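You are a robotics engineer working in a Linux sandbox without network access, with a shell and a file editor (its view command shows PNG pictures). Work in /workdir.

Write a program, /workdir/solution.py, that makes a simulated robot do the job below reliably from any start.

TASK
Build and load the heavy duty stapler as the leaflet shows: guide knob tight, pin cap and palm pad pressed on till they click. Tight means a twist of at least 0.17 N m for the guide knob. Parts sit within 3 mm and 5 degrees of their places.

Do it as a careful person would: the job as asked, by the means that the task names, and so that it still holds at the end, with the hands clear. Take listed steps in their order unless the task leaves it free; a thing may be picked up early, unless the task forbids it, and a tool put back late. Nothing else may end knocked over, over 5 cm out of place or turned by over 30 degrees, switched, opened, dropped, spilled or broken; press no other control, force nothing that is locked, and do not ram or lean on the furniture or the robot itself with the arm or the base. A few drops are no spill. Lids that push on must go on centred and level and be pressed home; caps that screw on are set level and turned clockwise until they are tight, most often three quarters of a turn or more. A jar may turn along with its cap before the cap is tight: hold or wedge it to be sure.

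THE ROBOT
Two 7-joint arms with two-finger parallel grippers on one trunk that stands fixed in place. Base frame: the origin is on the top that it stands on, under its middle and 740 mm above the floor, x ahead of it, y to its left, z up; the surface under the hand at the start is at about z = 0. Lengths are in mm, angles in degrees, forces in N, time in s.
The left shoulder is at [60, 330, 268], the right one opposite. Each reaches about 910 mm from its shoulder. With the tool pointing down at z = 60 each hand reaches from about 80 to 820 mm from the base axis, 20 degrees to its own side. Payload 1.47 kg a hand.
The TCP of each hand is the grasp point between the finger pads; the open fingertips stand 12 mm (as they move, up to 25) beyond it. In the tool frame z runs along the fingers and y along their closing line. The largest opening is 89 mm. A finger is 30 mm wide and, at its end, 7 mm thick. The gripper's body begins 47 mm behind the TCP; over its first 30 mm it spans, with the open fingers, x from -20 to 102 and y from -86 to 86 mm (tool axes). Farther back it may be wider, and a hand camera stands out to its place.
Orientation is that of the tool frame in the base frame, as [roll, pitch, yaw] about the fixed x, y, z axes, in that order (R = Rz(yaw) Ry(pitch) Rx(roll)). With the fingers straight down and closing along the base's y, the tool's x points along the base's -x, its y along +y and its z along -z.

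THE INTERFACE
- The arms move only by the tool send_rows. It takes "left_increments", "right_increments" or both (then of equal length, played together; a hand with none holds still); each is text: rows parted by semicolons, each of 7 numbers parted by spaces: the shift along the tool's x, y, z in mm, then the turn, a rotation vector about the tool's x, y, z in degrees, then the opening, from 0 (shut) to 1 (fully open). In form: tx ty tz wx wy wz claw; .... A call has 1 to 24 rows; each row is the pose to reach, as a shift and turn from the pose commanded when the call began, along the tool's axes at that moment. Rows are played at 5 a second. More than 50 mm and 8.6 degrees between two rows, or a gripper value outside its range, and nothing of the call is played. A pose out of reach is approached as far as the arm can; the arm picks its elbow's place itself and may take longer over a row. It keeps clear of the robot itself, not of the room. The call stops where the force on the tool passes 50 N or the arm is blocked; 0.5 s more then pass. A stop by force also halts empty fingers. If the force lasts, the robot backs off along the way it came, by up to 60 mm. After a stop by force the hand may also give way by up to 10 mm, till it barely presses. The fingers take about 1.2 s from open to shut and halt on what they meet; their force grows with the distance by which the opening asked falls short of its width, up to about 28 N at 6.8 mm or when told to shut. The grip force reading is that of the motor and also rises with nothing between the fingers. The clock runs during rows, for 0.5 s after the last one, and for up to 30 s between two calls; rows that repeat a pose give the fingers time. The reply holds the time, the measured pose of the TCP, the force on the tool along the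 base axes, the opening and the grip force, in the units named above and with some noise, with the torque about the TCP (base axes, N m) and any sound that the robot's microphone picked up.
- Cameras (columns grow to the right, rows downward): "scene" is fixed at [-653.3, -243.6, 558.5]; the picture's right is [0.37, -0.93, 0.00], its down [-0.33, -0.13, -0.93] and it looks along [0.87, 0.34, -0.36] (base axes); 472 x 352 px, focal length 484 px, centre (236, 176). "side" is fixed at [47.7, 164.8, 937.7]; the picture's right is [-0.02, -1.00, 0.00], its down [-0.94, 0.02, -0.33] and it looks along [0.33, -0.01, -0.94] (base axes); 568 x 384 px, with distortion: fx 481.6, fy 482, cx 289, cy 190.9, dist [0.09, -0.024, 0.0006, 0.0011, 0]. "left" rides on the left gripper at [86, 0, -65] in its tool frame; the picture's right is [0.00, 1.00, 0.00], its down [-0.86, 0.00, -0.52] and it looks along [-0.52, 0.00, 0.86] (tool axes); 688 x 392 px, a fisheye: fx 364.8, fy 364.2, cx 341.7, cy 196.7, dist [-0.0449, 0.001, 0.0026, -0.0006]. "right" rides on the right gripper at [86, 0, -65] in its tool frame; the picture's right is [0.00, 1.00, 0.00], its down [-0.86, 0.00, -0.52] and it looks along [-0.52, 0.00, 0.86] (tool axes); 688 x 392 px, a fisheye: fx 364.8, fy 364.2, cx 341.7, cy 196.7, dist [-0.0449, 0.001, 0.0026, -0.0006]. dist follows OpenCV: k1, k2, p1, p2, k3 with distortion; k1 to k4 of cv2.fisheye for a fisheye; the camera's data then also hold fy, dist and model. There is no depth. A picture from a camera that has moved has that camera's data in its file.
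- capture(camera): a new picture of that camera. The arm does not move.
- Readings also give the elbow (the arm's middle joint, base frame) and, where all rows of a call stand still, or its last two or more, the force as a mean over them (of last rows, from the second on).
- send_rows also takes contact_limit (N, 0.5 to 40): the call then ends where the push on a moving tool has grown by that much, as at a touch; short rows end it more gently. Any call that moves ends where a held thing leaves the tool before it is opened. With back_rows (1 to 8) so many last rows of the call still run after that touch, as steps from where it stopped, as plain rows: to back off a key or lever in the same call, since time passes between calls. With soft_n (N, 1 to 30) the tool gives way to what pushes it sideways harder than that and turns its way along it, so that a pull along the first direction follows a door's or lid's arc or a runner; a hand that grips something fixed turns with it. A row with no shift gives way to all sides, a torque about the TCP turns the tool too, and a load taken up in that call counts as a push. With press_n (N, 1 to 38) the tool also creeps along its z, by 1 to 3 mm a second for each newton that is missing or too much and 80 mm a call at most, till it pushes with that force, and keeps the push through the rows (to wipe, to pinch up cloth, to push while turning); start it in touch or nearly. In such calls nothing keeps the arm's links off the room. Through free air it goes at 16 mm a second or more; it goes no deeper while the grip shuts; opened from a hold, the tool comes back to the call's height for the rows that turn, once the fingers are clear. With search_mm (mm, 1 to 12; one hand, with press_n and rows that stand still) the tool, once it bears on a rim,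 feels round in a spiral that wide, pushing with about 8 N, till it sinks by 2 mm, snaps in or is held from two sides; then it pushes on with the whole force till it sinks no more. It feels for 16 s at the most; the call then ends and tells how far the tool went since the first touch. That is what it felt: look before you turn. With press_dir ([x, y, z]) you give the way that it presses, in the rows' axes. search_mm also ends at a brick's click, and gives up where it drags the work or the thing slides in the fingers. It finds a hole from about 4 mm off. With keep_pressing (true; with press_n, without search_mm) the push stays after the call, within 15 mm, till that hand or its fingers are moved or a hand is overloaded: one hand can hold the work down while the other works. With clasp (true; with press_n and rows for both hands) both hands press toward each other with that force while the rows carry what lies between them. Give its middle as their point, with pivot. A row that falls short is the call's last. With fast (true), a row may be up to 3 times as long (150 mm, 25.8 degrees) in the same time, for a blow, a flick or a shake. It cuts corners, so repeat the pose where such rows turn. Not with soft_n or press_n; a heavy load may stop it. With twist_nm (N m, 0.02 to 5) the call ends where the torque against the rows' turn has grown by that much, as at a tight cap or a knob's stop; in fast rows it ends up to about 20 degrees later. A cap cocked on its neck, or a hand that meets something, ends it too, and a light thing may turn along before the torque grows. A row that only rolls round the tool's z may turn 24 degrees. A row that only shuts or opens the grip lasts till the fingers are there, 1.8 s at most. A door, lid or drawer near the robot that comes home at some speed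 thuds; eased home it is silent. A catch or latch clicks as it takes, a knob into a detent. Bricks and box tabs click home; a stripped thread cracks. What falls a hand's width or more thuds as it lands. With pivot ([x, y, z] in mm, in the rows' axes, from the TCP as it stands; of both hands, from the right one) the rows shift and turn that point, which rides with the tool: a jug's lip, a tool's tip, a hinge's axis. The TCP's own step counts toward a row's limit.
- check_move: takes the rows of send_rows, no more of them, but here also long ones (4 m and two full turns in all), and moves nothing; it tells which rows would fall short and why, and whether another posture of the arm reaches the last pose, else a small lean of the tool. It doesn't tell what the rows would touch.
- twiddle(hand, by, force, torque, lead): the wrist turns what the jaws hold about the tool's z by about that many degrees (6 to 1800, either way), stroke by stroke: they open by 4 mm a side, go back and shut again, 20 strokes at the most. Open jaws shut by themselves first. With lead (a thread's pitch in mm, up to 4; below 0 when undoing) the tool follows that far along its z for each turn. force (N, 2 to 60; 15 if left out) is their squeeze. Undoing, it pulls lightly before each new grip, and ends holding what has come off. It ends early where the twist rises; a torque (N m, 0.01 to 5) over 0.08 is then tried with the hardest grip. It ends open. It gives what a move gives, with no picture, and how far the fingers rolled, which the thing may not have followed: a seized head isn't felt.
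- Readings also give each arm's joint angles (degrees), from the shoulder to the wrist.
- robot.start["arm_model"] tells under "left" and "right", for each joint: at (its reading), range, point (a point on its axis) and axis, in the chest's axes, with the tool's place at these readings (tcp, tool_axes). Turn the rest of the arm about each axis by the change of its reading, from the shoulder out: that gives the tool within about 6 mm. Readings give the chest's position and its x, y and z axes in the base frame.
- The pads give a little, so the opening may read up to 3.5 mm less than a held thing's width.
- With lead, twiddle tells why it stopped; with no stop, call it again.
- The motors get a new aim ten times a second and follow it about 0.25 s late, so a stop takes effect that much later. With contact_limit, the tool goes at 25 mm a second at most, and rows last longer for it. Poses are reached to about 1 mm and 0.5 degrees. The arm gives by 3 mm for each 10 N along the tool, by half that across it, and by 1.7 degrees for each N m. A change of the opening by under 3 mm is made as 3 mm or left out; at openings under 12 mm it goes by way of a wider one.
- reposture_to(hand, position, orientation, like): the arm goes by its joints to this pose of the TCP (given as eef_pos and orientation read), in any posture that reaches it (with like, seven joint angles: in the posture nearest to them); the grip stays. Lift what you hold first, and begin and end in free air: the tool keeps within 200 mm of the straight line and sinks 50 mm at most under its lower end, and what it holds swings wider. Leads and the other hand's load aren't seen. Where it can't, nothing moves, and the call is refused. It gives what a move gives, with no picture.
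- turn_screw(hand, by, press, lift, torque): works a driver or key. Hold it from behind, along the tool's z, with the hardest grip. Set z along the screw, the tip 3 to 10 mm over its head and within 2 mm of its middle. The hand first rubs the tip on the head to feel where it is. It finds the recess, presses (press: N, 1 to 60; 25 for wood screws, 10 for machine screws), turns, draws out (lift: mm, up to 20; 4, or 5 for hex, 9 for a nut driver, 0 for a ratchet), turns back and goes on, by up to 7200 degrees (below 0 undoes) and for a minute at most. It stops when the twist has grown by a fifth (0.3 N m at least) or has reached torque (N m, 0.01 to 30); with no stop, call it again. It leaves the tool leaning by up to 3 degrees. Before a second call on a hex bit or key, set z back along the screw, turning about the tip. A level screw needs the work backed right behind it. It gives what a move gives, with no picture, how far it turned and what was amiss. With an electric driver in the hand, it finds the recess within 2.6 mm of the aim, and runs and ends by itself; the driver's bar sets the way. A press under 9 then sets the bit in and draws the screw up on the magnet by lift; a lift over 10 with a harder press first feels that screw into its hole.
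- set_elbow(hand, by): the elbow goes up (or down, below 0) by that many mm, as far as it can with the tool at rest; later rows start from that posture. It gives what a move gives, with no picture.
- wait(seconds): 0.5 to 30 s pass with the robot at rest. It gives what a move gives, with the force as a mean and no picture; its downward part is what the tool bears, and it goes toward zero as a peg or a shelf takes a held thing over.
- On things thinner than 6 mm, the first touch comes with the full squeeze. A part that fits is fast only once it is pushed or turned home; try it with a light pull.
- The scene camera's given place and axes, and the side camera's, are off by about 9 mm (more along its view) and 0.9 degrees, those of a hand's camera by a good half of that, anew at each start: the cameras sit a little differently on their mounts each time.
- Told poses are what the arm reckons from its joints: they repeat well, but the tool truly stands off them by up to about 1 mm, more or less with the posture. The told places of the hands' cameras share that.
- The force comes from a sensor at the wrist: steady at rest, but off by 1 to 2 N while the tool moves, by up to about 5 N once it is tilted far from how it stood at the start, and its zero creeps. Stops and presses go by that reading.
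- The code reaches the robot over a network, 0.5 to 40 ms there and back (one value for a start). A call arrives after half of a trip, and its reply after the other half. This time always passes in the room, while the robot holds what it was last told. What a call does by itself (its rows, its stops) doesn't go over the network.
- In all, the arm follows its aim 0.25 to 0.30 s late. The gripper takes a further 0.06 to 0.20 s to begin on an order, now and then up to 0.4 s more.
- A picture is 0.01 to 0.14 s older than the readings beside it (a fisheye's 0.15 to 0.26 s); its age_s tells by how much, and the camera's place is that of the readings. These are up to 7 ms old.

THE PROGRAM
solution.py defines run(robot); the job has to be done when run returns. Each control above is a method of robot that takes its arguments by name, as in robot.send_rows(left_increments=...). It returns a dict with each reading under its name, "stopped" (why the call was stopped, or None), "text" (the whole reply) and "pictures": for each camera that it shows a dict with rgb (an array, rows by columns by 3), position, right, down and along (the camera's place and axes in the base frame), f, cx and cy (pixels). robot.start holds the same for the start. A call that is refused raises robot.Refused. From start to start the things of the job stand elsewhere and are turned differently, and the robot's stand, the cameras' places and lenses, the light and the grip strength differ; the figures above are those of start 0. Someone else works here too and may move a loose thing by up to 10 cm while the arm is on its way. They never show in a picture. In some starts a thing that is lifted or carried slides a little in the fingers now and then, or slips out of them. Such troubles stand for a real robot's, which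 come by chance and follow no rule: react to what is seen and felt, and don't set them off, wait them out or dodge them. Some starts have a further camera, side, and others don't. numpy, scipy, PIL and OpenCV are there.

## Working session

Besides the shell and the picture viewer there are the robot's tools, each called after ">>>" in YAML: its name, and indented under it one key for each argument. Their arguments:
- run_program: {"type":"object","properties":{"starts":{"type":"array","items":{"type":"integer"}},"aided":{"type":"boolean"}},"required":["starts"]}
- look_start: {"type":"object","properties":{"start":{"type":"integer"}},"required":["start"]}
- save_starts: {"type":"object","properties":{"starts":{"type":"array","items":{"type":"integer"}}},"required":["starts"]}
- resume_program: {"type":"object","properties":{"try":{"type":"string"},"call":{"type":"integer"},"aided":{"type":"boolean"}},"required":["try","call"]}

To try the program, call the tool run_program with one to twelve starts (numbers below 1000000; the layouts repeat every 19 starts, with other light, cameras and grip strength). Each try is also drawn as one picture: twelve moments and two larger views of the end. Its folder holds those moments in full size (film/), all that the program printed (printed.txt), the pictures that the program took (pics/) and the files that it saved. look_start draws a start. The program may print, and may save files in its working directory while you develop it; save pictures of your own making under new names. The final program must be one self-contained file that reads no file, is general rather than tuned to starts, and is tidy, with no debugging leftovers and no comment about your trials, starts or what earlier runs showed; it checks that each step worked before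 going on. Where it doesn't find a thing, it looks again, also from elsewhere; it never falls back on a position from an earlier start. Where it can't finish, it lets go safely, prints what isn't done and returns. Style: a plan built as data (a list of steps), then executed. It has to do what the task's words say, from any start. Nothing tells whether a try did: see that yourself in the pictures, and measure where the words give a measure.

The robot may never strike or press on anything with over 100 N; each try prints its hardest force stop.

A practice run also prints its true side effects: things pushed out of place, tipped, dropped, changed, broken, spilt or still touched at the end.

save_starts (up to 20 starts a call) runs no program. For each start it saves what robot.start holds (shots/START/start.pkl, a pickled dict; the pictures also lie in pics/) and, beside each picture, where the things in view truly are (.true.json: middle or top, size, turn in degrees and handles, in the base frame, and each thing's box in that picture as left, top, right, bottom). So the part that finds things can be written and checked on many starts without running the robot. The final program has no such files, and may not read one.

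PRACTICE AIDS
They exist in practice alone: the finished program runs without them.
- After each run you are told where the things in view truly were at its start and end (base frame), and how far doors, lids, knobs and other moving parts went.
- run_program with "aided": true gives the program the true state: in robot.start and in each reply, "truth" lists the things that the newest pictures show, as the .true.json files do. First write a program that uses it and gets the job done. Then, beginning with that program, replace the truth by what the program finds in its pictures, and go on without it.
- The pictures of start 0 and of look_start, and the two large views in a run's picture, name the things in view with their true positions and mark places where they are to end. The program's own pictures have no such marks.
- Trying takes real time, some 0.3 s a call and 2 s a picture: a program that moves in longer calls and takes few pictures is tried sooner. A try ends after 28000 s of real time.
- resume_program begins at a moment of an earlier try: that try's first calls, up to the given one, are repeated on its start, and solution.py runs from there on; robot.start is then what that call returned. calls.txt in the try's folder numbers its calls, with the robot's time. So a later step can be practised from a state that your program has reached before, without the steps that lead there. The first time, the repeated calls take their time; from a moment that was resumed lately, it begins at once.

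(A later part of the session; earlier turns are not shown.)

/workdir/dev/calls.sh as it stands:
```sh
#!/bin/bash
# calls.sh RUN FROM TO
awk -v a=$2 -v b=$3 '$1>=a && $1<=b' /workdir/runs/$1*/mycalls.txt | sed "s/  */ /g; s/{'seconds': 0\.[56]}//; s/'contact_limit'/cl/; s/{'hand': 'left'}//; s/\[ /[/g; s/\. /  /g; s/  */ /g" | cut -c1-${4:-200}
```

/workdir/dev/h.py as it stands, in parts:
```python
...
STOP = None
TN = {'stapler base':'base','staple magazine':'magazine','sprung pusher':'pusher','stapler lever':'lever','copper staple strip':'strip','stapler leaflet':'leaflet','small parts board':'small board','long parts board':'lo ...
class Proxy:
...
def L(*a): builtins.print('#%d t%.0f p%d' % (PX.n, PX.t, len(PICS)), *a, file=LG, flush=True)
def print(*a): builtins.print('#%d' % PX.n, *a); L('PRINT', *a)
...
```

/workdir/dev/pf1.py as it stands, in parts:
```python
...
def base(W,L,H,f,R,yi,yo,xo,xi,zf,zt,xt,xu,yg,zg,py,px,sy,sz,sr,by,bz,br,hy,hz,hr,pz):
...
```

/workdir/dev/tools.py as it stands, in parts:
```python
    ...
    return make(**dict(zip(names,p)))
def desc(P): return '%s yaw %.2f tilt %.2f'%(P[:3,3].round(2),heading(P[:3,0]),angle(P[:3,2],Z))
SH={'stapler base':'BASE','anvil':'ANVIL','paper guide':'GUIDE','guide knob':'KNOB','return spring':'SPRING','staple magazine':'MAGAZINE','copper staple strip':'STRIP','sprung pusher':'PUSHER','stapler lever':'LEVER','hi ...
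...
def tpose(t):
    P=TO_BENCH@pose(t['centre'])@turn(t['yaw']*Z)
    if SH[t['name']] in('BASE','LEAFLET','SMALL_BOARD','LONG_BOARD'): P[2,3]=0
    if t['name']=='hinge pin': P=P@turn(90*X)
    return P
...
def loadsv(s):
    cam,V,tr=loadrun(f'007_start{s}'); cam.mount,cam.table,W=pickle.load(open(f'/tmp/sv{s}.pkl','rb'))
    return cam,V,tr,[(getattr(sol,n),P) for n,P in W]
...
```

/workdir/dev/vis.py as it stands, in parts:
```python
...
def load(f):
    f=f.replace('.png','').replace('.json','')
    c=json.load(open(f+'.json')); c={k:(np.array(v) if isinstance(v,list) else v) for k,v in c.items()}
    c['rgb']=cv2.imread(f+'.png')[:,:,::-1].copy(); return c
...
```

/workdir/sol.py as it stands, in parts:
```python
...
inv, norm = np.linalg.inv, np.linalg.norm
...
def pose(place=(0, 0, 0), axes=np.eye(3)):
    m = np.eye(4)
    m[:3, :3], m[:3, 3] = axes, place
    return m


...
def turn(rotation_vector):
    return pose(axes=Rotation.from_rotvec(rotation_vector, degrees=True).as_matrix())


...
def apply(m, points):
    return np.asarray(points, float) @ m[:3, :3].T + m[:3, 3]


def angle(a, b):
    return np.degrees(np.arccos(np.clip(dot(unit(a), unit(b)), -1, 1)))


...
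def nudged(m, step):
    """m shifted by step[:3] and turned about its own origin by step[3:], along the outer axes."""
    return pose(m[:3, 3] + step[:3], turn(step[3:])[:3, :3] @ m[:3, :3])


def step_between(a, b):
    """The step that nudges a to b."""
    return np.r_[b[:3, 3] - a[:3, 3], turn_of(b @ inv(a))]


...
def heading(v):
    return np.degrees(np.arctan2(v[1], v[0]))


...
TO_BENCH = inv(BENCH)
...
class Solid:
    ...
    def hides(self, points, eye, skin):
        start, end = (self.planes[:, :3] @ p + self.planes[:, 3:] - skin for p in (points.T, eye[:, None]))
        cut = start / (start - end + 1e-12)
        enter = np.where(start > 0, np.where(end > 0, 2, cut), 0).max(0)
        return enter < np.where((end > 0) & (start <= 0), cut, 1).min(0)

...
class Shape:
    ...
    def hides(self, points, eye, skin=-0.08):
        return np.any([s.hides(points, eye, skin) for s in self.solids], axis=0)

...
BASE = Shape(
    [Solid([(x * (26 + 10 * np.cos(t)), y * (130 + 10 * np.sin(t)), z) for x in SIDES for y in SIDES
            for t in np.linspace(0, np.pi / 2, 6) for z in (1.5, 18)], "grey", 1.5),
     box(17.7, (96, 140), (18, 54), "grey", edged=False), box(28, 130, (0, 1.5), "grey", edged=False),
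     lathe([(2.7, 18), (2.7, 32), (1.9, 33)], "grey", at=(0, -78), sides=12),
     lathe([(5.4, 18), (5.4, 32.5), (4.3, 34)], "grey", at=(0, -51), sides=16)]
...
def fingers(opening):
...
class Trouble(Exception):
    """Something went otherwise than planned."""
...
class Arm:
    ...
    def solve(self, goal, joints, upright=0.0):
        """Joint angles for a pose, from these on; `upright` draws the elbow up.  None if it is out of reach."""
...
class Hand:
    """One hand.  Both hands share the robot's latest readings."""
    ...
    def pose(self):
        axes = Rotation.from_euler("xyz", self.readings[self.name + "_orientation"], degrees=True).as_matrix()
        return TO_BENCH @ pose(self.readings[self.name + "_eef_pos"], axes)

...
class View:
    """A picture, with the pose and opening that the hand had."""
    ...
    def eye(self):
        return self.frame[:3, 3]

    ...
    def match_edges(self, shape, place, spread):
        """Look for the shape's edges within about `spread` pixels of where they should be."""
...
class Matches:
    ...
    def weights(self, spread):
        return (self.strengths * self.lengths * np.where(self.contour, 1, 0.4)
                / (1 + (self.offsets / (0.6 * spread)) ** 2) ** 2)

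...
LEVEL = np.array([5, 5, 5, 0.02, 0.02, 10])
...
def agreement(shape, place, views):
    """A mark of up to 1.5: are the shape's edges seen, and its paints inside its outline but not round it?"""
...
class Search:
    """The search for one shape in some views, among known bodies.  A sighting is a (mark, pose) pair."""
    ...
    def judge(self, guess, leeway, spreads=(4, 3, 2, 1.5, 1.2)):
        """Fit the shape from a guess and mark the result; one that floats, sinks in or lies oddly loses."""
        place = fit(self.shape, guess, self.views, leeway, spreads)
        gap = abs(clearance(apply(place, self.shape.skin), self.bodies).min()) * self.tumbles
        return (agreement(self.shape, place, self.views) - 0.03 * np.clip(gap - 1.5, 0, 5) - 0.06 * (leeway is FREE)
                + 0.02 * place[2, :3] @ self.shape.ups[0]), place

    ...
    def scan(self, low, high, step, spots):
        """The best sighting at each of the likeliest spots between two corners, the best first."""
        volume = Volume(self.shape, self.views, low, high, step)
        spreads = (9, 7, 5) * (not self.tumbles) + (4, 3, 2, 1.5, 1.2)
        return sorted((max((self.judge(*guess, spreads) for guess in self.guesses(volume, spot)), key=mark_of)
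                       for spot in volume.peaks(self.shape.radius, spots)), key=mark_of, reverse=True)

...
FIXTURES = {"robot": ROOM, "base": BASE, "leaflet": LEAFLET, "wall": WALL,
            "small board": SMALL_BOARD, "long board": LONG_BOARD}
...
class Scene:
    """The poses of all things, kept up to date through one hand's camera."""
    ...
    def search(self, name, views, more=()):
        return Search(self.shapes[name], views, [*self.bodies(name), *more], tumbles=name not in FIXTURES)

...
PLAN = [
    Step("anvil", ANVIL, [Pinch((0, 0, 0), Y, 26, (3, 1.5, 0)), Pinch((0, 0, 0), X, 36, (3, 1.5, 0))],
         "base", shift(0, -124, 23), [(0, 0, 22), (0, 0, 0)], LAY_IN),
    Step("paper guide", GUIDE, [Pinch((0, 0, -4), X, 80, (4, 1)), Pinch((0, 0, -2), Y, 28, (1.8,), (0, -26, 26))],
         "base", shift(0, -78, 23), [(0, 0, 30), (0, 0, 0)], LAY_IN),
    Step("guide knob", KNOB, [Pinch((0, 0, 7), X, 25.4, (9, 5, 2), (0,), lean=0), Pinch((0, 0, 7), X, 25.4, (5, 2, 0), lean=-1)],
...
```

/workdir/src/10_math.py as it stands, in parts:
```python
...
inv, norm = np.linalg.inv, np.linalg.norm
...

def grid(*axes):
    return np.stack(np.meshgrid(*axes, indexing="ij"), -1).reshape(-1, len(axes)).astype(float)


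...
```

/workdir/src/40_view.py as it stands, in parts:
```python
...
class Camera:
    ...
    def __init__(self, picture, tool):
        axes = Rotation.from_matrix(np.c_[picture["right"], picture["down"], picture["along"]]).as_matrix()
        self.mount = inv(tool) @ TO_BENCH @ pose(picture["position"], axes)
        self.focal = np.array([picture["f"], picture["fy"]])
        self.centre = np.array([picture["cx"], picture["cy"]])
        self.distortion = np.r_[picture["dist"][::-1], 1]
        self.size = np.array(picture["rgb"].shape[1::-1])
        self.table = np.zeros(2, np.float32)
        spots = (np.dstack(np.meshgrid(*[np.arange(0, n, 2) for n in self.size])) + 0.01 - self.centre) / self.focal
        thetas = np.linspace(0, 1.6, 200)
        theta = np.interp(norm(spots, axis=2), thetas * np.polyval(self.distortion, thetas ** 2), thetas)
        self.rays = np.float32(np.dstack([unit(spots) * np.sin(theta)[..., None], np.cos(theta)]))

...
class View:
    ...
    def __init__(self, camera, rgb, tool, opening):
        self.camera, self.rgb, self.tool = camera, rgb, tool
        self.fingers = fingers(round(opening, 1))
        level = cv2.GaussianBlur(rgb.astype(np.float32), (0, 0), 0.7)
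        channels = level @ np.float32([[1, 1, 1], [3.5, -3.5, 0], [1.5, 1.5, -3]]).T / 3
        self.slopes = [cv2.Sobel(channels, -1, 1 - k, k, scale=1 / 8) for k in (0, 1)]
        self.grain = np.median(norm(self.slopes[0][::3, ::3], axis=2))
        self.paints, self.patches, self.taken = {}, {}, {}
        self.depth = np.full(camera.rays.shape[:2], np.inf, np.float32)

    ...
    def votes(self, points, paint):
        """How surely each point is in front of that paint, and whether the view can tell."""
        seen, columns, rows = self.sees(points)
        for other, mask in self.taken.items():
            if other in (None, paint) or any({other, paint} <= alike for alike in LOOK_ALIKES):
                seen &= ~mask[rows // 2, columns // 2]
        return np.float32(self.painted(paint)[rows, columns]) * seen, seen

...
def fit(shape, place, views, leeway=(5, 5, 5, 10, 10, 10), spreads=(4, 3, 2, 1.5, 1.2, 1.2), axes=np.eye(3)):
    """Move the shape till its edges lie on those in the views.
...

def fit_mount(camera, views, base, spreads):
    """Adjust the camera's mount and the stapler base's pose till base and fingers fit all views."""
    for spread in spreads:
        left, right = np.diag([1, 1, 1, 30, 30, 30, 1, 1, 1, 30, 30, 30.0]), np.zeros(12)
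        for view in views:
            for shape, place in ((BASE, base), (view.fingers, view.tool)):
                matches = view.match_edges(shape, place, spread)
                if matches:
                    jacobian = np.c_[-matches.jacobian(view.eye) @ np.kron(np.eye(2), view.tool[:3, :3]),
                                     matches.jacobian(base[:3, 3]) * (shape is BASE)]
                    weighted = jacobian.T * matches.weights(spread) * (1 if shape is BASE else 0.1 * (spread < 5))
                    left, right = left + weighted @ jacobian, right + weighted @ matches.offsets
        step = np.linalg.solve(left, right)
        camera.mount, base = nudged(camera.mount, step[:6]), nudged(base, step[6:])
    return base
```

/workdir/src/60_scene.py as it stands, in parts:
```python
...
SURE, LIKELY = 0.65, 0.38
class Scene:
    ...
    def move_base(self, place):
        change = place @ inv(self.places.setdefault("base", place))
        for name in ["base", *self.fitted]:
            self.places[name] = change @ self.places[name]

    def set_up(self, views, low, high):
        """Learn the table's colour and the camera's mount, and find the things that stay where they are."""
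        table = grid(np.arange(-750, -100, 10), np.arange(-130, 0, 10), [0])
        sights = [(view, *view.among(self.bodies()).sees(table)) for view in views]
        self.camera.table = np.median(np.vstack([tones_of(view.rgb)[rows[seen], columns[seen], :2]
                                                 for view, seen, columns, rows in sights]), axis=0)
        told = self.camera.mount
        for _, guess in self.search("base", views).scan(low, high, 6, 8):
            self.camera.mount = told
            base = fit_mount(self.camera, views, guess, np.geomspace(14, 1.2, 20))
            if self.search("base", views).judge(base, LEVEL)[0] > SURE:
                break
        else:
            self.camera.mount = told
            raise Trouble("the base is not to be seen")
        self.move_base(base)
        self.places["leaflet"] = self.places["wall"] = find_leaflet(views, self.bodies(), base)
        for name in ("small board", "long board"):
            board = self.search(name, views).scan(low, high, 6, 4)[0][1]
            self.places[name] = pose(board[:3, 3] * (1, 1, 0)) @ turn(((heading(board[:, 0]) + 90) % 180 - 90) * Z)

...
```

View /workdir/runs/026_start5/film.png

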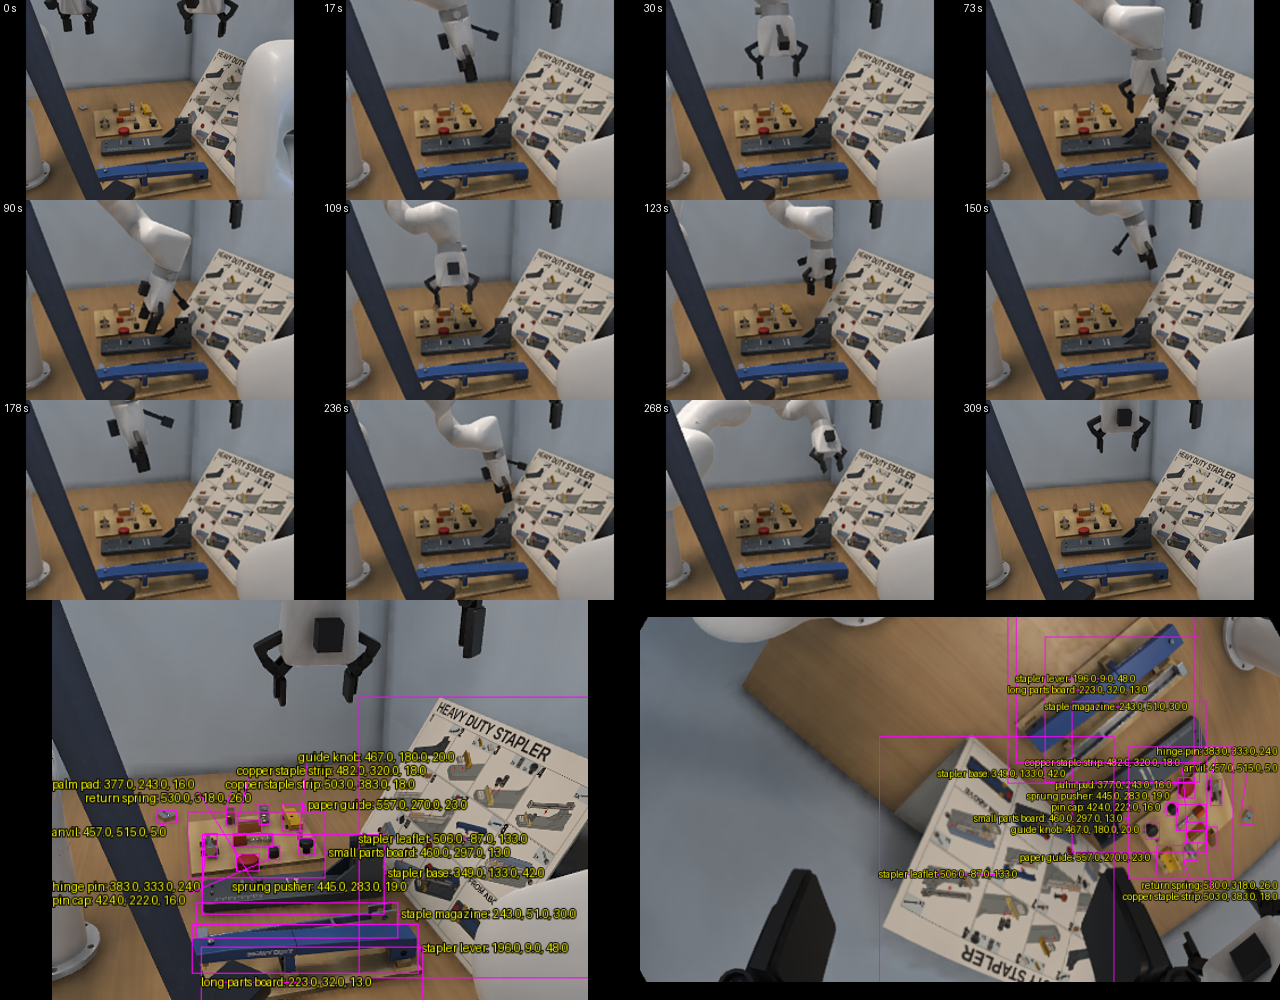

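```bash
cd /workdir; cat >> dev/tools.py <<'E'
TN = {'stapler base':'base','staple magazine':'magazine','sprung pusher':'pusher','stapler lever':'lever','copper staple strip':'strip','stapler leaflet':'leaflet','small parts board':'small board','long parts board':'long board'}
SHAPES = FIXTURES | {s.name: s.shape for s in PLAN}; STEP = {s.name: s for s in PLAN}
class Rec:
    """a run logged by dev/h.py"""
    def __init__(s, d):
        s.L = pickle.load(open(glob.glob(f'/workdir/runs/{d.replace("_","_start") if "start" not in d else d}/log.pkl')[0], 'rb')); s.P = s.L['pics']; st = s.L['start']
        s.hand = Hand(None, 'left', dict(st)); s.sc = Scene(s.hand, {x.name: x.shape for x in PLAN}); s.cam = s.sc.camera; s.told = s.cam.mount
        s.cam.mount, s.cam.table = s.L['mount'], s.L['table']
    def view(s, k):
        p = s.P[k]; v = View(s.cam, cv2.imdecode(p['png'], 1), p['tool'], p['width']); v.truth = p['truth']; return v
    def views(s, ks): return [s.view(k) for k in ks]
    def at(s, k): s.sc.places = dict(s.P[k]['places']); return s.sc
    def terr(s, k, name, P):
        ts = [t for j in np.atleast_1d(k) for t in s.P[j]['truth'] if TN.get(t['name'], t['name']) in name]
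        if not ts: return None
        t = min(ts, key=lambda t: norm(apply(TO_BENCH, t['centre']) - P[:3, 3])); return P[:3, 3] - apply(TO_BENCH, t['centre']) * (1, 1, name not in FIXTURES)
    def find(s, step, by): return [k for k, p in enumerate(s.P) if p['step'] == step and by in p['by']]
E
cat > dev/m1.py <<'E'
from tools import *
def fm(camera, views, base, spreads, hard, fw=.1):
    for spread in spreads:
        left, right = np.diag([1, 1, 1, 30, 30, 30, 1, 1, hard, 30*hard, 30*hard, 30.0]), np.zeros(12)
        for view in views:
            for shape, place in ((BASE, base), (view.fingers, view.tool)):
                matches = view.match_edges(shape, place, spread)
                if matches:
                    jacobian = np.c_[-matches.jacobian(view.eye) @ np.kron(np.eye(2), view.tool[:3, :3]), matches.jacobian(base[:3, 3]) * (shape is BASE)]
                    weighted = jacobian.T * matches.weights(spread) * (1 if shape is BASE else fw * (spread < 5))
                    left, right = left + weighted @ jacobian, right + weighted @ matches.offsets
        step = np.linalg.solve(left, right)
        camera.mount, base = nudged(camera.mount, step[:6]), nudged(base, step[6:])
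    return base
for d in ('025_5','026_5','026_16'):
    r=Rec(d); V=r.views(range(7)); W=r.views(range(16)); r.cam.mount=r.told
    g=r.sc.search('base',V).scan((-800,-170,2),(-20,400,45),6,2)[0]
    print(d,'guess %.2f'%g[0],r.terr(range(7),'base',g[1]))
    g=pose(g[1][:3,3]*(1,1,0))@turn(heading(g[1][:,0])*Z)
    b=fm(r.cam,V,g,np.geomspace(14,1.2,20),1e9); m0=r.cam.mount
    def rep(t,b,V): print(t,step_between(r.told,r.cam.mount),r.terr(range(7),'base',b),'tilt %.2f'%angle(b[:3,2],Z),'%.2f'%agreement(BASE,b,V),agreement.last,'fing %.2f'%np.mean([(agreement(v.fingers,v.tool,[v]),agreement.last[0])[1] for v in V[:4]]))
    rep('coarse',b,V)
    for hard,fw in ((1e9,0),(1e9,.1),(1e9,1),(1,.1),(1,1)):
        r.cam.mount=m0; rep('fine %g %g'%(hard,fw),fm(r.cam,W,b,np.geomspace(4,1.2,8),hard,fw),W)
E
cd dev; time python3 m1.py
```

```text
025_5 guess 0.44 [5.29 2.76 2.83]
coarse [-23.07 -12.51  -6.56  -0.54   3.49  -0.63] [ 0.42  1.46 -0.  ] tilt 0.00 0.59 [0.3  0.81 0.16] fing 0.02
fine 1e+09 0 [-23.13 -12.3   -6.57  -0.49   3.51  -0.59] [ 0.25  0.94 -0.  ] tilt 0.00 0.35 [0.15 0.69 0.21] fing 0.02
fine 1e+09 0.1 [-23.19 -12.03  -6.7   -0.45   3.53  -0.57] [ 0.27  0.94 -0.  ] tilt 0.00 0.35 [0.15 0.69 0.2 ] fing 0.02
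fine 1e+09 1 [-23.29 -11.23  -6.86  -0.34   3.55  -0.5 ] [ 0.33  0.86 -0.  ] tilt 0.00 0.35 [0.15 0.69 0.21] fing 0.04
fine 1 0.1 [-23.22 -12.44  -6.8   -0.51   3.54  -0.64] [ 0.32  1.11 -0.09] tilt 0.46 0.35 [0.15 0.69 0.21] fing 0.02
fine 1 1 [-23.45 -11.44  -6.88  -0.37   3.57  -0.54] [ 0.39  1.04 -0.22] tilt 0.27 0.35 [0.15 0.7  0.21] fing 0.03
026_5 guess 0.43 [5.45 3.54 2.52]
coarse [-20.18 -14.25  -2.76  -0.75   2.69  -1.24] [ 0.8   2.54 -0.  ] tilt 0.00 0.56 [0.27 0.8  0.16] fing 0.03
fine 1e+09 0 [-19.64 -12.18  -3.38  -0.36   2.67  -1.11] [ 0.71  2.72 -0.  ] tilt 0.00 0.37 [0.15 0.67 0.17] fing 0.06
fine 1e+09 0.1 [-19.65 -12.25  -3.32  -0.38   2.67  -1.09] [ 0.71  2.73 -0.  ] tilt 0.00 0.37 [0.15 0.67 0.17] fing 0.06
fine 1e+09 1 [-19.16 -12.97  -2.54  -0.6    2.56  -0.97] [ 0.77  2.51 -0.  ] tilt 0.00 0.36 [0.15 0.67 0.17] fing 0.06
fine 1 0.1 [-19.6  -12.3   -3.35  -0.38   2.67  -1.18] [ 0.48  3.34 -0.26] tilt 1.37 0.38 [0.16 0.69 0.17] fing 0.06
fine 1 1 [-19.15 -13.04  -1.93  -0.57   2.59  -0.99] [ 0.34  3.14 -1.36] tilt 1.43 0.38 [0.16 0.68 0.17] fing 0.06
026_16 guess 0.69 [3.34 4.33 5.78]
coarse [ 1.96 -2.91  4.44  0.35 -0.86 -0.11] [-0.14  0.15  0.  ] tilt 0.00 0.96 [0.59 0.88 0.1 ] fing 0.38
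fine 1e+09 0 [ 2.13 -2.53  3.76  0.41 -0.83 -0.02] [-0.11 -0.15 -0.  ] tilt 0.00 0.97 [0.58 0.92 0.1 ] fing 0.32
fine 1e+09 0.1 [ 2.1  -2.59  3.79  0.4  -0.83 -0.03] [-0.11 -0.14 -0.  ] tilt 0.00 0.97 [0.58 0.92 0.1 ] fing 0.33
fine 1e+09 1 [ 1.94 -2.82  4.03  0.36 -0.82 -0.05] [-0.13 -0.09 -0.  ] tilt 0.00 0.96 [0.57 0.92 0.1 ] fing 0.37
fine 1 0.1 [ 2.08 -2.62  4.41  0.39 -0.85 -0.02] [-0.13 -0.16 -0.53] tilt 0.07 0.97 [0.58 0.92 0.1 ] fing 0.36
fine 1 1 [ 1.99 -2.77  4.45  0.37 -0.84 -0.04] [-0.14 -0.15 -0.54] tilt 0.09 0.97 [0.58 0.92 0.1 ] fing 0.38
real	0m29.024s
user	0m27.763s
sys	0m0.596s
```

```bash
cd /workdir; python3 - <<'E'
p='src/40_view.py'; s=open(p).read()
a=s.index('def fit_mount(')
s=s[:a]+'''def fit_fingers(camera, views):
    """Shift the camera's mount till the fingers fit what stays dark in all views."""
    still = View(camera, np.sort([view.rgb for view in views], axis=0)[-2], np.eye(4), views[0].opening)
    camera.mount = camera.told
    points, normals = still.fingers.faces[still.fingers.probes, :3], still.fingers.faces[still.fingers.probes, 3:]
    halo = points + 4 * normals
    halo = halo[~still.fingers.hides(2 * halo - still.eye, still.eye, 1.0)]
    offset = max(grid(*[np.arange(-15, 16, 2)] * 3),
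                 key=lambda o: still.votes(points + o, "black")[0].mean() - still.votes(halo + o, "black")[0].mean())
    camera.mount = inv(fit(still.fingers, pose(offset), [still], (5, 5, 5, 0.002, 0.002, 0.002))) @ camera.told


def fit_mount(camera, views, base, spreads):
    """Adjust the camera's mount and the place of the stapler's base on the table till both fit all views."""
    base = on_table(base)
    for spread in spreads:
        left = np.diag(np.r_[spread ** 2 * np.repeat([1, 50], 3), 1, 1, 1e9, 1e9, 1e9, 30])
        right = left @ np.r_[step_between(camera.mount, camera.told), np.zeros(6)]
        for view in views:
            for shape, place in ((BASE, base), (view.fingers, view.tool)):
                matches = view.match_edges(shape, place, spread if shape is BASE else min(spread, 3))
                if matches:
                    jacobian = np.c_[-matches.jacobian(view.eye) @ np.kron(np.eye(2), view.tool[:3, :3]),
                                     matches.jacobian(base[:3, 3]) * (shape is BASE)]
                    weighted = jacobian.T * matches.weights(spread) * (1 if shape is BASE else 0.2)
                    left, right = left + weighted @ jacobian, right + weighted @ matches.offsets
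        step = np.linalg.solve(left, right)
        camera.mount, base = nudged(camera.mount, step[:6]), nudged(base, step[6:])
    return base

'''
s=s.replace("self.mount = inv(tool) @ TO_BENCH","self.mount = self.told = inv(tool) @ TO_BENCH")
s=s.replace("self.camera, self.rgb, self.tool = camera, rgb, tool","self.camera, self.rgb, self.tool, self.opening = camera, rgb, tool, opening")
open(p,'w').write(s)
p='src/10_math.py'; s=open(p).read()
s=s.replace('''def grid(*axes)''','''def on_table(m):
    return pose(m[:3, 3] * (1, 1, 0)) @ turn(heading(m[:, 0]) * Z)


def grid(*axes)''')
open(p,'w').write(s)
p='src/60_scene.py'; s=open(p).read()
a=s.index('        told = self.camera.mount'); b=s.index('        self.move_base(base)')
s=s[:a]+'''        fit_fingers(self.camera, views)
        mount = self.camera.mount
        for _, guess in self.search("base", views).scan(low, high, 6, 8):
            base = fit_mount(self.camera, views, guess, np.geomspace(8, 1.2, 14))
            if self.search("base", views).judge(base, LEVEL)[0] > SURE:
                break
            self.camera.mount = mount
        else:
            raise Trouble("the base is not to be seen")
'''+s[b:]
open(p,'w').write(s)
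E
bash dev/build.sh dev/h.py
cat > dev/m1.py <<'E'
from tools import *
for d in sys.argv[1:]:
    if '_' in d:
        r=Rec(d); V=r.views(range(7)); W=r.views(range(16)); cam=r.cam; tb=[t for v in V for t in v.truth if t['name']=='stapler base'][0]
    else:
        cam,W,tr,_=loadsv(d); V=[v for v in W if v.tag=='survey']; tb=[t for t in tr if t['name']=='stapler base'][0]
    t0=time.time(); fit_fingers(cam,V); print(d,'fingers',step_between(cam.told,cam.mount)[:3],'%.1fs'%(time.time()-t0))
    g=Search(BASE,V,[],False).scan((-800,-170,2),(-20,400,45),6,2)[0]
    def rep(t,b,V): print('  ',t,step_between(cam.told,cam.mount),(b-tpose(tb))[:2,3],'%.2f'%agreement(BASE,b,V))
    b=fit_mount(cam,V,g[1],np.geomspace(8,1.2,14)); rep('coarse',b,V)
    rep('fine  ',fit_mount(cam,W,b,np.geomspace(4,1.2,8)),W)
E
cd dev; cat par.sh; export OMP_NUM_THREADS=1; (python3 m1.py 025_5 026_5 026_16 1 2 > /tmp/a & python3 m1.py 7 8 10 12 > /tmp/b; wait; cat /tmp/a /tmp/b)
```

```text
#!/bin/bash
export OMP_NUM_THREADS=1 OPENBLAS_NUM_THREADS=1; cd /workdir/dev; (python3 $1 1 2 7 >/tmp/a.txt 2>&1 & python3 $1 8 10 12 >/tmp/b.txt 2>&1; wait); cat /tmp/a.txt /tmp/b.txt
025_5 fingers [-2.72 -9.02 -1.91] 0.7s
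   coarse [-2.09 -9.02 -1.66  0.1  -0.13 -0.19] [-0.3  -0.29] 0.94
   fine   [-1.52 -9.36 -1.86  0.06 -0.18 -0.24] [-0.07 -0.23] 0.91
026_5 fingers [-2.72 -9.01 -1.9 ] 0.7s
   coarse [-2.33 -8.56 -1.42  0.17 -0.13 -0.14] [-0.22 -0.33] 0.94
   fine   [-1.54 -9.16 -1.71  0.12 -0.2  -0.28] [-0.09 -0.25] 0.93
026_16 fingers [ 0.63 -3.4   3.24] 0.9s
   coarse [ 1.17 -2.81  4.03  0.36 -0.71 -0.07] [-0.18  0.03] 0.95
   fine   [ 2.03 -2.64  3.79  0.39 -0.81 -0.03] [-0.12 -0.14] 0.97
1 fingers [-2.52  1.66  9.26] 0.7s
   coarse [-1.76  1.92  7.62 -0.03 -0.18  0.2 ] [-0.59  0.55] 0.97
   fine   [-1.43  1.72  8.15 -0.07 -0.27  0.21] [-0.57  0.51] 0.80
2 fingers [-0.81 -0.36  1.65] 0.7s
   coarse [-0.5  -0.85  0.73 -0.33  0.5  -0.05] [0.67 0.5 ] 0.93
   fine   [-0.01 -0.94  0.86 -0.34  0.42 -0.05] [0.65 0.43] 0.73
7 fingers [ 1.47 -2.69  8.96] 0.7s
   coarse [ 2.55 -2.49  7.05  0.32  0.11 -0.37] [-0.38  0.62] 0.89
   fine   [ 3.44 -3.09  7.92  0.25 -0.08 -0.45] [-0.3   0.68] 0.76
8 fingers [-2.95  3.23  1.26] 0.8s
   coarse [-2.17  2.86  0.74 -0.23 -0.04 -0.17] [0.5  0.36] 0.92
   fine   [-1.71  2.71  0.81 -0.29 -0.13 -0.1 ] [0.58 0.18] 0.73
10 fingers [ 0.08 -0.38 -1.44] 1.0s
   coarse [ 0.71 -0.71 -2.51 -0.35  0.32 -0.07] [0.17 0.76] 0.89
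   fine   [ 1.13 -1.09 -2.   -0.42  0.22 -0.06] [0.3  0.57] 0.71
12 fingers [-2.88  1.4  -5.44] 0.7s
   coarse [-1.37  1.41 -5.27  0.18 -0.37 -0.2 ] [-0.31  0.2 ] 0.94
   fine   [-1.33  1.42 -5.6   0.2  -0.36 -0.16] [-0.32 -0.09] 0.73
```

```bash
cd /workdir; dev/calls.sh 026_start16 96 110; grep -E "^ *(107|108|109)" runs/026_start16/calls.txt | cut -c1-300; dev/calls.sh 026_start5 186 191;  grep -E "^ *(190)" runs/026_start5/calls.txt | cut -c1-300
```

```text
97 t166 repost [-549.6 112.9 297.2] f[0.1 -0 0.4] t[2 2 1.] w88.8 j[12 -23 0 132 -19 61 64] 
98 t167 wait [-549.6 112.9 297.2] f[0 -0 0.3] t[6 3 1.] w88.8 j[12 -23 0 132 -19 61 64] 
99 t168 wait [-549.5 112.9 297.2] f[0 -0 0.3] t[1 1 2.] w88.8 j[12 -23 0 132 -19 61 64] 
101 t171 send_r [-494.9 282.5 291.4] f[0 0 0.3] t[6 2 0.] w88.8 j[17 2 13 108 -27 65 85] 
102 t172 wait [-494.9 282.5 291.4] f[0 -0.2 0.3] t[5 2 0.] w88.8 j[17 2 13 108 -27 65 85] 
104 t174 repost [-344.6 183.1 302.2] f[-0.1 0.1 0 ] t[-1 0 2.] w88.8 j[41 -20 2 126 -15 74 92] 
105 t175 wait [-344.6 183.1 302.2] f[-0.1 0.2 0.2] t[-1 -1 2.] w88.8 j[41 -20 2 126 -15 74 92] 
106 t176 wait [-344.6 183.1 302.1] f[-0.2 0.2 0.2] t[1 -1 1.] w88.8 j[41 -20 2 126 -15 74 92] 
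109 t177 send_r [-344.6 183.1 302.1] f[-0.2 0.2 0.2] t[0 0 2.] w88.8 j[41 -20 2 126 -15 74 92] 
110 t178 send_r [-344.8 182.7 332.4] f[-0.2 -0.1 0.2] t[4 1 0.] w88.8 j[41 -20 2 122 -14 79 91] 
107 175.8 s capture
108 176.6 s send_rows
109 178.2 s send_rows
187 t306 send_r [-353.8 192.1 286.5] f[0.6 -0.8 0.3] t[11 9 -2.] w88.9 j[34 -18 7 127 -14 70 90] 
188 t307 wait [-353.8 192.1 286.6] f[0.7 -0.6 0.1] t[9 9 -1.] w88.9 j[34 -18 7 127 -14 70 90] 
191 t308 send_r [-353.8 192.1 286.6] f[0.7 -0.6 0.1] t[11 8 -2.] w88.9 j[34 -18 7 127 -14 70 90] 
190 307.7 s send_rows
```

>>> run_program:
  starts: [5,16]
  aided: true

```text
start 5: the program ran to its end; ended at 1283 s after 892 calls; force stops 0; side effects: none; picture: runs/027_start5/film.png
truly, at the start (base frame, mm): stapler base middle [349.0, 133.0, 42.0], turned -140.0 degrees; anvil middle [457.0, 515.0, 5.0], turned -110.0 degrees; paper guide middle [557.0, 270.0, 23.0], turned -135.0 degrees; return spring middle [530.0, 318.0, 26.0], turned -67.0 degrees; staple magazine middle [243.0, 51.0, 30.0], turned -135.0 degrees; copper staple strip middle [503.0, 383.0, 18.0], turned 124.0 degrees; copper staple strip middle [482.0, 320.0, 18.0], turned -135.0 degrees; sprung pusher middle [445.0, 283.0, 19.0], turned -135.0 degrees; stapler lever middle [196.0, 9.0, 48.0], turned -135.0 degrees; hinge pin middle [383.0, 333.0, 24.0], turned -45.0 degrees; guide knob middle [467.0, 180.0, 20.0], turned -135.0 degrees; pin cap middle [424.0, 222.0, 16.0], turned -135.0 degrees; palm pad middle [377.0, 243.0, 16.0], turned 109.0 degrees; stapler leaflet middle [507.0, -84.0, 133.0], turned -132.0 degrees; small parts board middle [460.0, 297.0, 13.0], turned -135.0 degrees; long parts board middle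 [223.0, 32.0, 13.0], turned -135.0 degrees
truly, at the end (base frame, mm): stapler base middle [349.0, 133.0, 42.0], turned -140.0 degrees; anvil middle [268.0, 228.0, 23.0], turned -140.0 degrees; paper guide middle [298.0, 193.0, 23.0], turned -140.0 degrees; return spring middle [316.0, 173.0, 36.0], turned -117.0 degrees; staple magazine middle [349.0, 133.0, 64.0], turned -140.0 degrees; copper staple strip middle [285.0, 207.0, 67.0], turned 41.0 degrees; copper staple strip middle [315.0, 174.0, 67.0], turned -139.0 degrees; sprung pusher middle [353.0, 129.0, 67.0], turned -139.0 degrees; stapler lever middle [347.0, 135.0, 89.0], turned -139.0 degrees; hinge pin middle [422.0, 41.0, 68.0], turned -50.0 degrees; guide knob middle [298.0, 192.0, 35.0], turned -159.0 degrees; pin cap middle [425.0, 221.0, 16.0], turned -135.0 degrees; palm pad middle [377.0, 243.0, 16.0], turned 109.0 degrees; small parts board middle [460.0, 297.0, 13.0], turned -135.0 degrees; long parts board middle [223.0, 32.0, 13.0], turned -135.0 degrees; stapler leaflet middle [507.0, -84.0, 133.0], turned -132.0 degrees
#684 lever: it is not seen in its place
#810 pin cap: the right hand cannot reach the pin
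#846 pin cap: the right hand cannot reach the pin
#882 pin cap: the right hand cannot reach the pin
#892 FAILED pin cap
#892 t1283 pics 116 real 1461 cpu 143

start 16: the program ran to its end; ended at 509 s after 354 calls; force stops 0; side effects: none; picture: runs/027_start16/film.png
truly, at the start (base frame, mm): stapler base middle [336.0, 128.0, 42.0], turned -132.0 degrees; anvil middle [458.0, 500.0, 5.0], turned -26.0 degrees; paper guide middle [550.0, 257.0, 23.0], turned -131.0 degrees; return spring middle [437.0, 319.0, 26.0], turned 57.0 degrees; staple magazine middle [243.0, 51.0, 30.0], turned -135.0 degrees; copper staple strip middle [466.0, 275.0, 18.0], turned 155.0 degrees; copper staple strip middle [526.0, 292.0, 18.0], turned -37.0 degrees; sprung pusher middle [469.0, 376.0, 19.0], turned 149.0 degrees; stapler lever middle [196.0, 9.0, 48.0], turned -135.0 degrees; hinge pin middle [372.0, 306.0, 24.0], turned -41.0 degrees; guide knob middle [467.0, 160.0, 20.0], turned -131.0 degrees; pin cap middle [422.0, 199.0, 16.0], turned -131.0 degrees; palm pad middle [380.0, 237.0, 16.0], turned -131.0 degrees; stapler leaflet middle [542.0, -44.0, 133.0], turned -135.0 degrees; small parts board middle [451.0, 276.0, 13.0], turned -131.0 degrees; long parts board middle [223.0, 32.0, 13.0], turned -135.0 degrees
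truly, at the end (base frame, mm): stapler base middle [334.0, 128.0, 42.0], turned -131.0 degrees; anvil middle [242.0, 211.0, 23.0], turned 49.0 degrees; paper guide middle [277.0, 180.0, 23.0], turned -132.0 degrees; return spring middle [437.0, 319.0, 26.0], turned 57.0 degrees; staple magazine middle [243.0, 51.0, 30.0], turned -135.0 degrees; copper staple strip middle [466.0, 275.0, 18.0], turned 155.0 degrees; copper staple strip middle [526.0, 292.0, 18.0], turned -37.0 degrees; sprung pusher middle [469.0, 376.0, 19.0], turned 149.0 degrees; stapler lever middle [196.0, 9.0, 48.0], turned -135.0 degrees; hinge pin middle [372.0, 306.0, 24.0], turned -41.0 degrees; guide knob middle [467.0, 160.0, 20.0], turned -131.0 degrees; pin cap middle [422.0, 199.0, 16.0], turned -131.0 degrees; palm pad middle [380.0, 237.0, 16.0], turned -131.0 degrees; long parts board middle [223.0, 32.0, 13.0], turned -135.0 degrees; small parts board middle [451.0, 276.0, 13.0], turned -131.0 degrees; stapler leaflet middle [542.0, -44.0, 133.0], turned -135.0 degrees
#192 paper guide: it catches 12 mm short
#267 paper guide: it catches 14 mm short
#269 paper guide: it slipped out of the fingers
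#352 paper guide: it is not seen in its place
#354 FAILED paper guide
#354 t509 pics 49 real 704 cpu 106
```

```bash
cd /workdir; cat > dev/log.sh <<'E'
#!/bin/bash
# log.sh RUN [FROM TO]
awk -v a=${2:-0} -v b=${3:-99999} '{n=substr($1,2)+0} n>=a && n<=b' /workdir/runs/${1/_/_start}/log.txt | sed "s/ t[0-9]* p/ p/; s/\[ */[/g; s/\. / /g; s/\.\]/]/g; s/  */ /g; s/ tilt 0\/0//; s/-0\([] ]\)/0\1/g; s/examine/ex/; s/advance off/adv/;s/\[0 0 0\] at/at/" | cut -c1-150
E
chmod +x dev/log.sh; dev/log.sh 027_5 | grep -v " base -"; dev/log.sh 027_16
```

```text
#1 p0 STEP 0 anvil
#69 p16 survey missing [] cpu 77
#87 p19 ex anvil 0.90 [52 90 17] [-687.4 -41.7 5 ] err[-0.1 -0.6 0 ] 
#87 p19 grasp c5 w26/40 f204 l0>f175 l0
#98 p21 load err[0 0.3 -0.1] w26.0
#100 p21 adv at [0.3 0 0.1]
#121 p24 ex anvil 0.58 [49 9 2] [-350.3 28.6 24.1] err[-0.3 -0.4 1.1] HOME [0.3 -0.2 0.8] 0.2
#121 p24 STEP 1 paper guide
#136 p27 ex paper guide 0.94 [51 64 0] [-585.6 202.3 22 ] err[-0.8 -0.7 -1 ] 
#136 p27 grasp c4 w80/89 f90 l0>f85 l0
#149 p29 load err[0.1 -0.7 -1.3] w80.1
#151 p29 adv at [-0.2 -0.6 -1.3]
#173 p32 ex paper guide 0.97 [40 58 0] [-347.2 74.2 24.9] err[0 0 1.9] HOME [-0.1 -0.6 1.7] 0.1
#173 p32 STEP 2 guide knob
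#188 p35 ex guide knob 0.91 [45 74 0] [-457.8 202.4 20 ] err[-0.3 -0.5 0 ] 
#188 p35 grasp c0 w25/39 f129 l0>f125 l0
#201 p37 load err[-0.5 -0.3 0.1] w24.7
#203 p37 adv at [0.2 0 -0.4]
#377 p40 ex guide knob 0.46 [26 0 0] [-347.3 74.6 37.6] err[-0.8 -0.4 2.6] HOME [0 -0.2 2.4] 0.1
#377 p40 STEP 3 return spring
#392 p43 ex return spring 0.88 [47 77 1] [-600.2 149.2 26 ] err[-0.6 -0.7 0 ] 
#392 p43 grasp c2 w18/32 f132 l0>f85 l0
#405 p45 load err[0.1 -0.5 -0.4] w17.7
#407 p45 adv at [-0.2 -0.6 -0.8]
#426 p48 ex return spring 0.54 [43 17 0] [-345.6 100.9 36.6] err[-0.5 -0.9 0.6] HOME [-0.3 -0.4 0.1] 0.6
#426 p48 STEP 4 magazine
#441 p51 ex magazine 1.02 [24 74 2] [-208.4 135.5 28 ] err[-0.5 -0.3 -2 ] 
#441 p51 grasp c25 w22/29 f90 l0>f85 l0
#454 p53 load err[-0.3 -0.5 -2.3] w22.1
#456 p53 adv at [-0.1 -0.1 -0.2]
#461 p53 adv [-0.1 -0.5 0 ] at [0 -0.5 -1.6]
#477 p56 ex magazine 0.63 [57 39 0] [-341 151.5 63.8] err[-0.8 -0.6 -0.2] HOME [0.2 -0.7 -0.8] 0.2
#477 p56 STEP 5 front strip
#492 p59 ex front strip 0.75 [57 32 0] [-626.5 84.1 18 ] err[0 -0.8 0 ] 
#492 p59 grasp c3 w13/27 f169 l0>f85 l0
#502 p61 load err[-0.1 0.3 -0.2] w12.7
#504 p61 adv at [-0.3 0.4 0.1]
#505 p61 adv at [0.1 -0.2 0.2]
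#506 p61 adv at [0.2 0 0 ]
#527 p64 ex front strip 0.81 [63 32 0] [-348.2 53.2 66.8] err[-0.3 -0.6 -0.2] tilt 1/0 HOME [0.4 -0.2 0 ] 0.0
#527 p64 STEP 6 rear strip
#542 p67 ex rear strip 0.78 [53 43 0] [-567.3 114.4 18 ] err[-0.2 -0.2 0 ] 
#542 p67 grasp c4 w13/27 f90 l0>f85 l1
#555 p69 load err[-0.8 -0.5 0.3] tilt 1/1 w12.7
#557 p69 adv at [-0.1 0.6 -0.4]
#558 p69 adv at [0.6 0.3 0.1]
#559 p69 adv at [-0.7 0 0.4]
#580 p72 ex rear strip 0.84 [58 46 0] [-346.1 98.4 66.7] err[-1 -0.6 -0.3] HOME [-0.9 0 0.2] 1.0
#580 p72 STEP 7 pusher
#598 p75 ex pusher 0.87 [51 73 0] [-515.3 114.4 19 ] err[-0.5 -0.2 0 ] tilt 3/0 
#598 p75 grasp c9 w13/27 f90 l3>f85 l1
#611 p77 load err[0.3 -0.5 1 ] tilt 1/2 w13.3
#613 p77 adv at [0.2 0.1 0.1]
#614 p77 adv at [-0.3 0.5 0.2]
#615 p77 adv at [0.2 -1.1 1 ]
#633 p80 ex pusher 0.84 [46 57 0] [-341.1 156.5 67.8] err[-0.3 -0.5 0.8] HOME [-0.2 -0.6 0.3] 1.3
#633 p80 STEP 8 lever
#651 p83 ex lever 1.03 [55 83 0] [-145.6 132.6 48.3] err[-0.7 0.4 0.3] 
#651 p83 grasp c4 w33/47 f90 l0>f85 l0
#664 p85 load err[-0.7 -0.7 0.1] w32.8
#666 p85 adv at [0.3 0.5 -0.2]
#684 p88 ex lever 1.07 [60 88 1] [-340.6 150.6 89.8] err[-0.5 0 0.8] HOME [0.3 1.5 -0.3] 0.0
#684 p88 PRINT lever: it is not seen in its place
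#700 p91 ex lever 1.10 [54 88 1] [-340.5 150.5 89.8] err[-0.4 -0.2 0.8] HOME [0.4 1.4 -0.3] 0.0
#700 p91 grasp c4 w33/47 f85 l0>f85 l0
#713 p93 load err[-0.3 -0.9 0.5] w32.8
#715 p93 adv at [0 0.5 -0.2]
#736 p96 ex lever 1.07 [60 88 1] [-341 149.4 89.6] err[-0.2 -0.5 0.6] HOME [0 0.1 -0.3] 0.1
#736 p96 STEP 9 hinge pin
#751 p99 ex hinge pin 0.95 [51 83 0] [-507.1 34.9 25 ] err[-0.8 -0.5 1 ] tilt 90/90 
#751 p99 grasp c4 w18/32 f180 l0>f175 l10
#762 p101 load err[-0.9 -0.1 1.1] tilt 90/90 w17.7
#764 p101 adv at [0 0.4 0.4]
#766 p101 adv at [0.5 0.4 0 ]
#785 p104 ex hinge pin 0.67 [45 48 0] [-328.9 269.6 67.8] err[-1.5 0.2 -0.2] tilt 90/90 HOME [1.3 0.2 -0.9] 0.0
#785 p104 STEP 10 pin cap
#800 p107 ex pin cap 1.11 [54 88 1] [-457.5 142.5 16 ] err[-0.7 -0.4 0 ] 
#800 p107 grasp c48 w20/34 f70 l40>f163 l-51
#810 p108 PRINT pin cap: the right hand cannot reach the pin
#836 p111 ex pin cap 1.11 [59 90 1] [-457.2 143.4 16 ] err[-0.4 -0.9 0 ] 
#836 p111 grasp c48 w20/34 f77 l40>f163 l-51
#846 p112 PRINT pin cap: the right hand cannot reach the pin
#872 p115 ex pin cap 1.10 [54 88 1] [-456.7 143.6 16 ] err[0 -0.6 0 ] 
#872 p115 grasp c48 w20/34 f77 l40>f163 l-51
#882 p116 PRINT pin cap: the right hand cannot reach the pin
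#892 p116 PRINT FAILED pin cap
#892 p116 PRINT t1283 pics 116 real 1461 cpu 143
#1 p0 STEP 0 anvil
#29 p7 base -328.25 147.05 0.00 yaw 3.08 err[-0.2 0 0 ]
#67 p16 base -328.23 146.96 0.00 yaw 3.02 err[-0.1 -0.1 0 ]
#67 p16 survey missing [] cpu 77
#83 p19 ex anvil 0.84 [49 90 18] [-677.6 -29.5 5 ] err[-0.2 0.2 0 ] 
#83 p19 grasp c3 w26/40 f109 l0>f183 l0
#98 p21 load err[-0.1 -0.2 -0.1] w25.9
#104 p21 adv [-0.2 0.2 0 ] at [-0.4 0.4 0 ]
#123 p24 base -328.09 146.96 -0.33 yaw 3.04 err[0 -0.1 -0.3]
#123 p24 ex anvil 0.53 [48 8 9] [-322 23.7 23.9] err[-0.3 0.3 0.9] HOME [-0.5 0.6 1.3] 0.1
#123 p24 STEP 1 paper guide
#138 p27 ex paper guide 0.99 [49 64 0] [-570.9 207.3 22 ] err[-0.3 0.1 -1 ] 
#138 p27 grasp c3 w80/89 f94 l0>f93 l0
#151 p29 load err[-0.3 -0.5 2.3] tilt 0/1 w79.9
#192 p29 PRINT paper guide: it catches 12 mm short
#215 p32 ex paper guide 0.96 [48 63 0] [-570.4 208.1 22 ] err[0.2 -0.5 -1 ] 
#215 p32 grasp c3 w80/89 f94 l0>f93 l0
#228 p34 load err[-0.5 0.4 3 ] tilt 0/1 w79.9
#267 p34 PRINT paper guide: it catches 14 mm short
#269 p34 PRINT paper guide: it slipped out of the fingers
#300 p41 base -326.89 145.56 -0.59 yaw 3.50 err[-0.2 -0.1 -0.6]
#300 p41 survey missing [] cpu 99
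#314 p44 ex paper guide 1.00 [65 78 0] [-543 205 23] err[0.1 -0.1 0 ] tilt 4/4 
#314 p44 grasp c22 w80/89 f89 l-4>f93 l0
#327 p46 load err[-0.5 0 0.8] tilt 0/2 w79.9
#331 p46 adv [-0.7 0.5 0 ] at [-0.7 0.5 1.8]
#352 p49 base -326.86 145.87 -0.20 yaw 3.47 err[-0.2 0.2 -0.2]
#352 p49 ex paper guide 0.98 [43 50 0] [-322.9 68.3 25.3] err[0.2 -0.3 2.3] HOME [-0.8 0.4 2.5] 0.3
#352 p49 PRINT paper guide: it is not seen in its place
#354 p49 PRINT FAILED paper guide
#354 p49 PRINT t509 pics 49 real 704 cpu 106
```

```bash
cd /workdir; dev/calls.sh 027_start16 141 166 125| sed 's/j\[[^]]*\]//'; grep -E "^(15[0-9]|16[0-9]) " runs/027_start16/calls.txt | head -3; ls runs/027_start16/film
```

```text
141 t205 repost [-570.6 207.5 119.8] f[-0.2 0.2 0.2] t[-2 -4 0.] w88.8  
142 t206 wait [-570.8 207.6 119.8] f[-0.3 0 0 ] t[-2 -4 1.] w88.8  
143 t208 send_r [-571.4 206.8 64.4] f[-0.1 0.2 0 ] t[1 -1 0.] w88.8  
144 t208 wait [-571.4 206.8 64.6] f[-0.1 -0.1 0.2] t[2 -1 0.] w88.8  
146 t211 send_r {cl: 5} [-570.5 206.9 29.3] f[-0.3 0 0.1] t[-0 -4 0.] w88.8  
147 t213 send_r [-570.6 207 29.6] f[-0.2 -0.1 0.3] t[4 -4 0.] w79.9  
148 t214 send_r {cl: 9} [-571.1 207.4 49.2] f[-0.2 -0 -0.2] t[4 -3 0.] w79.9  
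149 t219 send_r [-324.1 68.3 60.8] f[-0.4 0.1 -0.4] t[1 -6 1.] w79.9  
150 t220 wait [-324.2 68.5 60.9] f[-0.3 -0.2 -0.1] t[6 -6 0.] w79.9  
152 t222 wait [-324.1 68.4 60.9] f[-0.3 -0.2 -0.1] t[4 -6 0.] w79.9  
153 t225 send_r {cl: 4} [-323.9 68.7 33.2] f[-0.1 -0.4 0.7] t[4 -1 1.] w79.9  stopped in row 15 (lef
154 t226 send_r [-323.9 69.2 33.2] f[-0.1 -0.5 3 ] t[8 -10 1.] w79.9  
155 t227 send_r [-323.9 69.4 33.1] f[0.2 -2.1 6.7] t[14 -27 4.] w79.9  
156 t228 send_r [-324 69.2 33.1] f[0.2 0.3 5.4] t[14 -7 -6.] w79.9  
157 t230 send_r [-323.8 69.2 33.3] f[-0.7 -2.5 9.2] t[18 -33 -3.] w79.9  
158 t231 send_r [-323.9 69.2 33.3] f[0.4 -0 5.4] t[8 -14 2.] w79.9  
159 t232 send_r [-323.6 68.4 33.4] f[0.1 0.6 3.1] t[11 -0 1.] w79.9  
160 t233 send_r [-323.6 67.7 33.3] f[-2.1 0.5 0.7] t[4 3 7.] w79.9  
161 t234 send_r [-324.8 67.7 35.9] f[0.1 0.5 -0.6] t[4 -1 1.] w79.9  
162 t236 send_r {cl: 4} [-324.6 67.7 32.9] f[-0.1 -0.6 0.6] t[5 -6 -1.] w79.9  stopped in row 4 (lef
163 t237 send_r [-324.6 69.4 35.8] f[-0.2 -0.3 -0.2] t[4 -6 0.] w79.9  
164 t238 send_r {cl: 4} [-324.8 69.2 33 ] f[0.3 -0.6 0.1] t[5 -6 0.] w79.9  stopped in row 4 (left h
165 t240 send_r [-324.6 69.2 35.9] f[0.1 -1.1 -0.4] t[1 -1 0.] w79.9  
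166 t241 send_r {cl: 4} [-324.2 69.2 33.3] f[-0 -1.3 1 ] t[2 -8 0.] w79.9  stopped in row 4 (left ha
150 220.3 s wait
151 220.3 s capture
152 221.5 s wait
00_0s.png
01_23s.png
02_67s.png
03_93s.png
04_116s.png
05_152s.png
06_178s.png
07_220s.png
08_273s.png
09_341s.png
10_400s.png
11_509s.png
```

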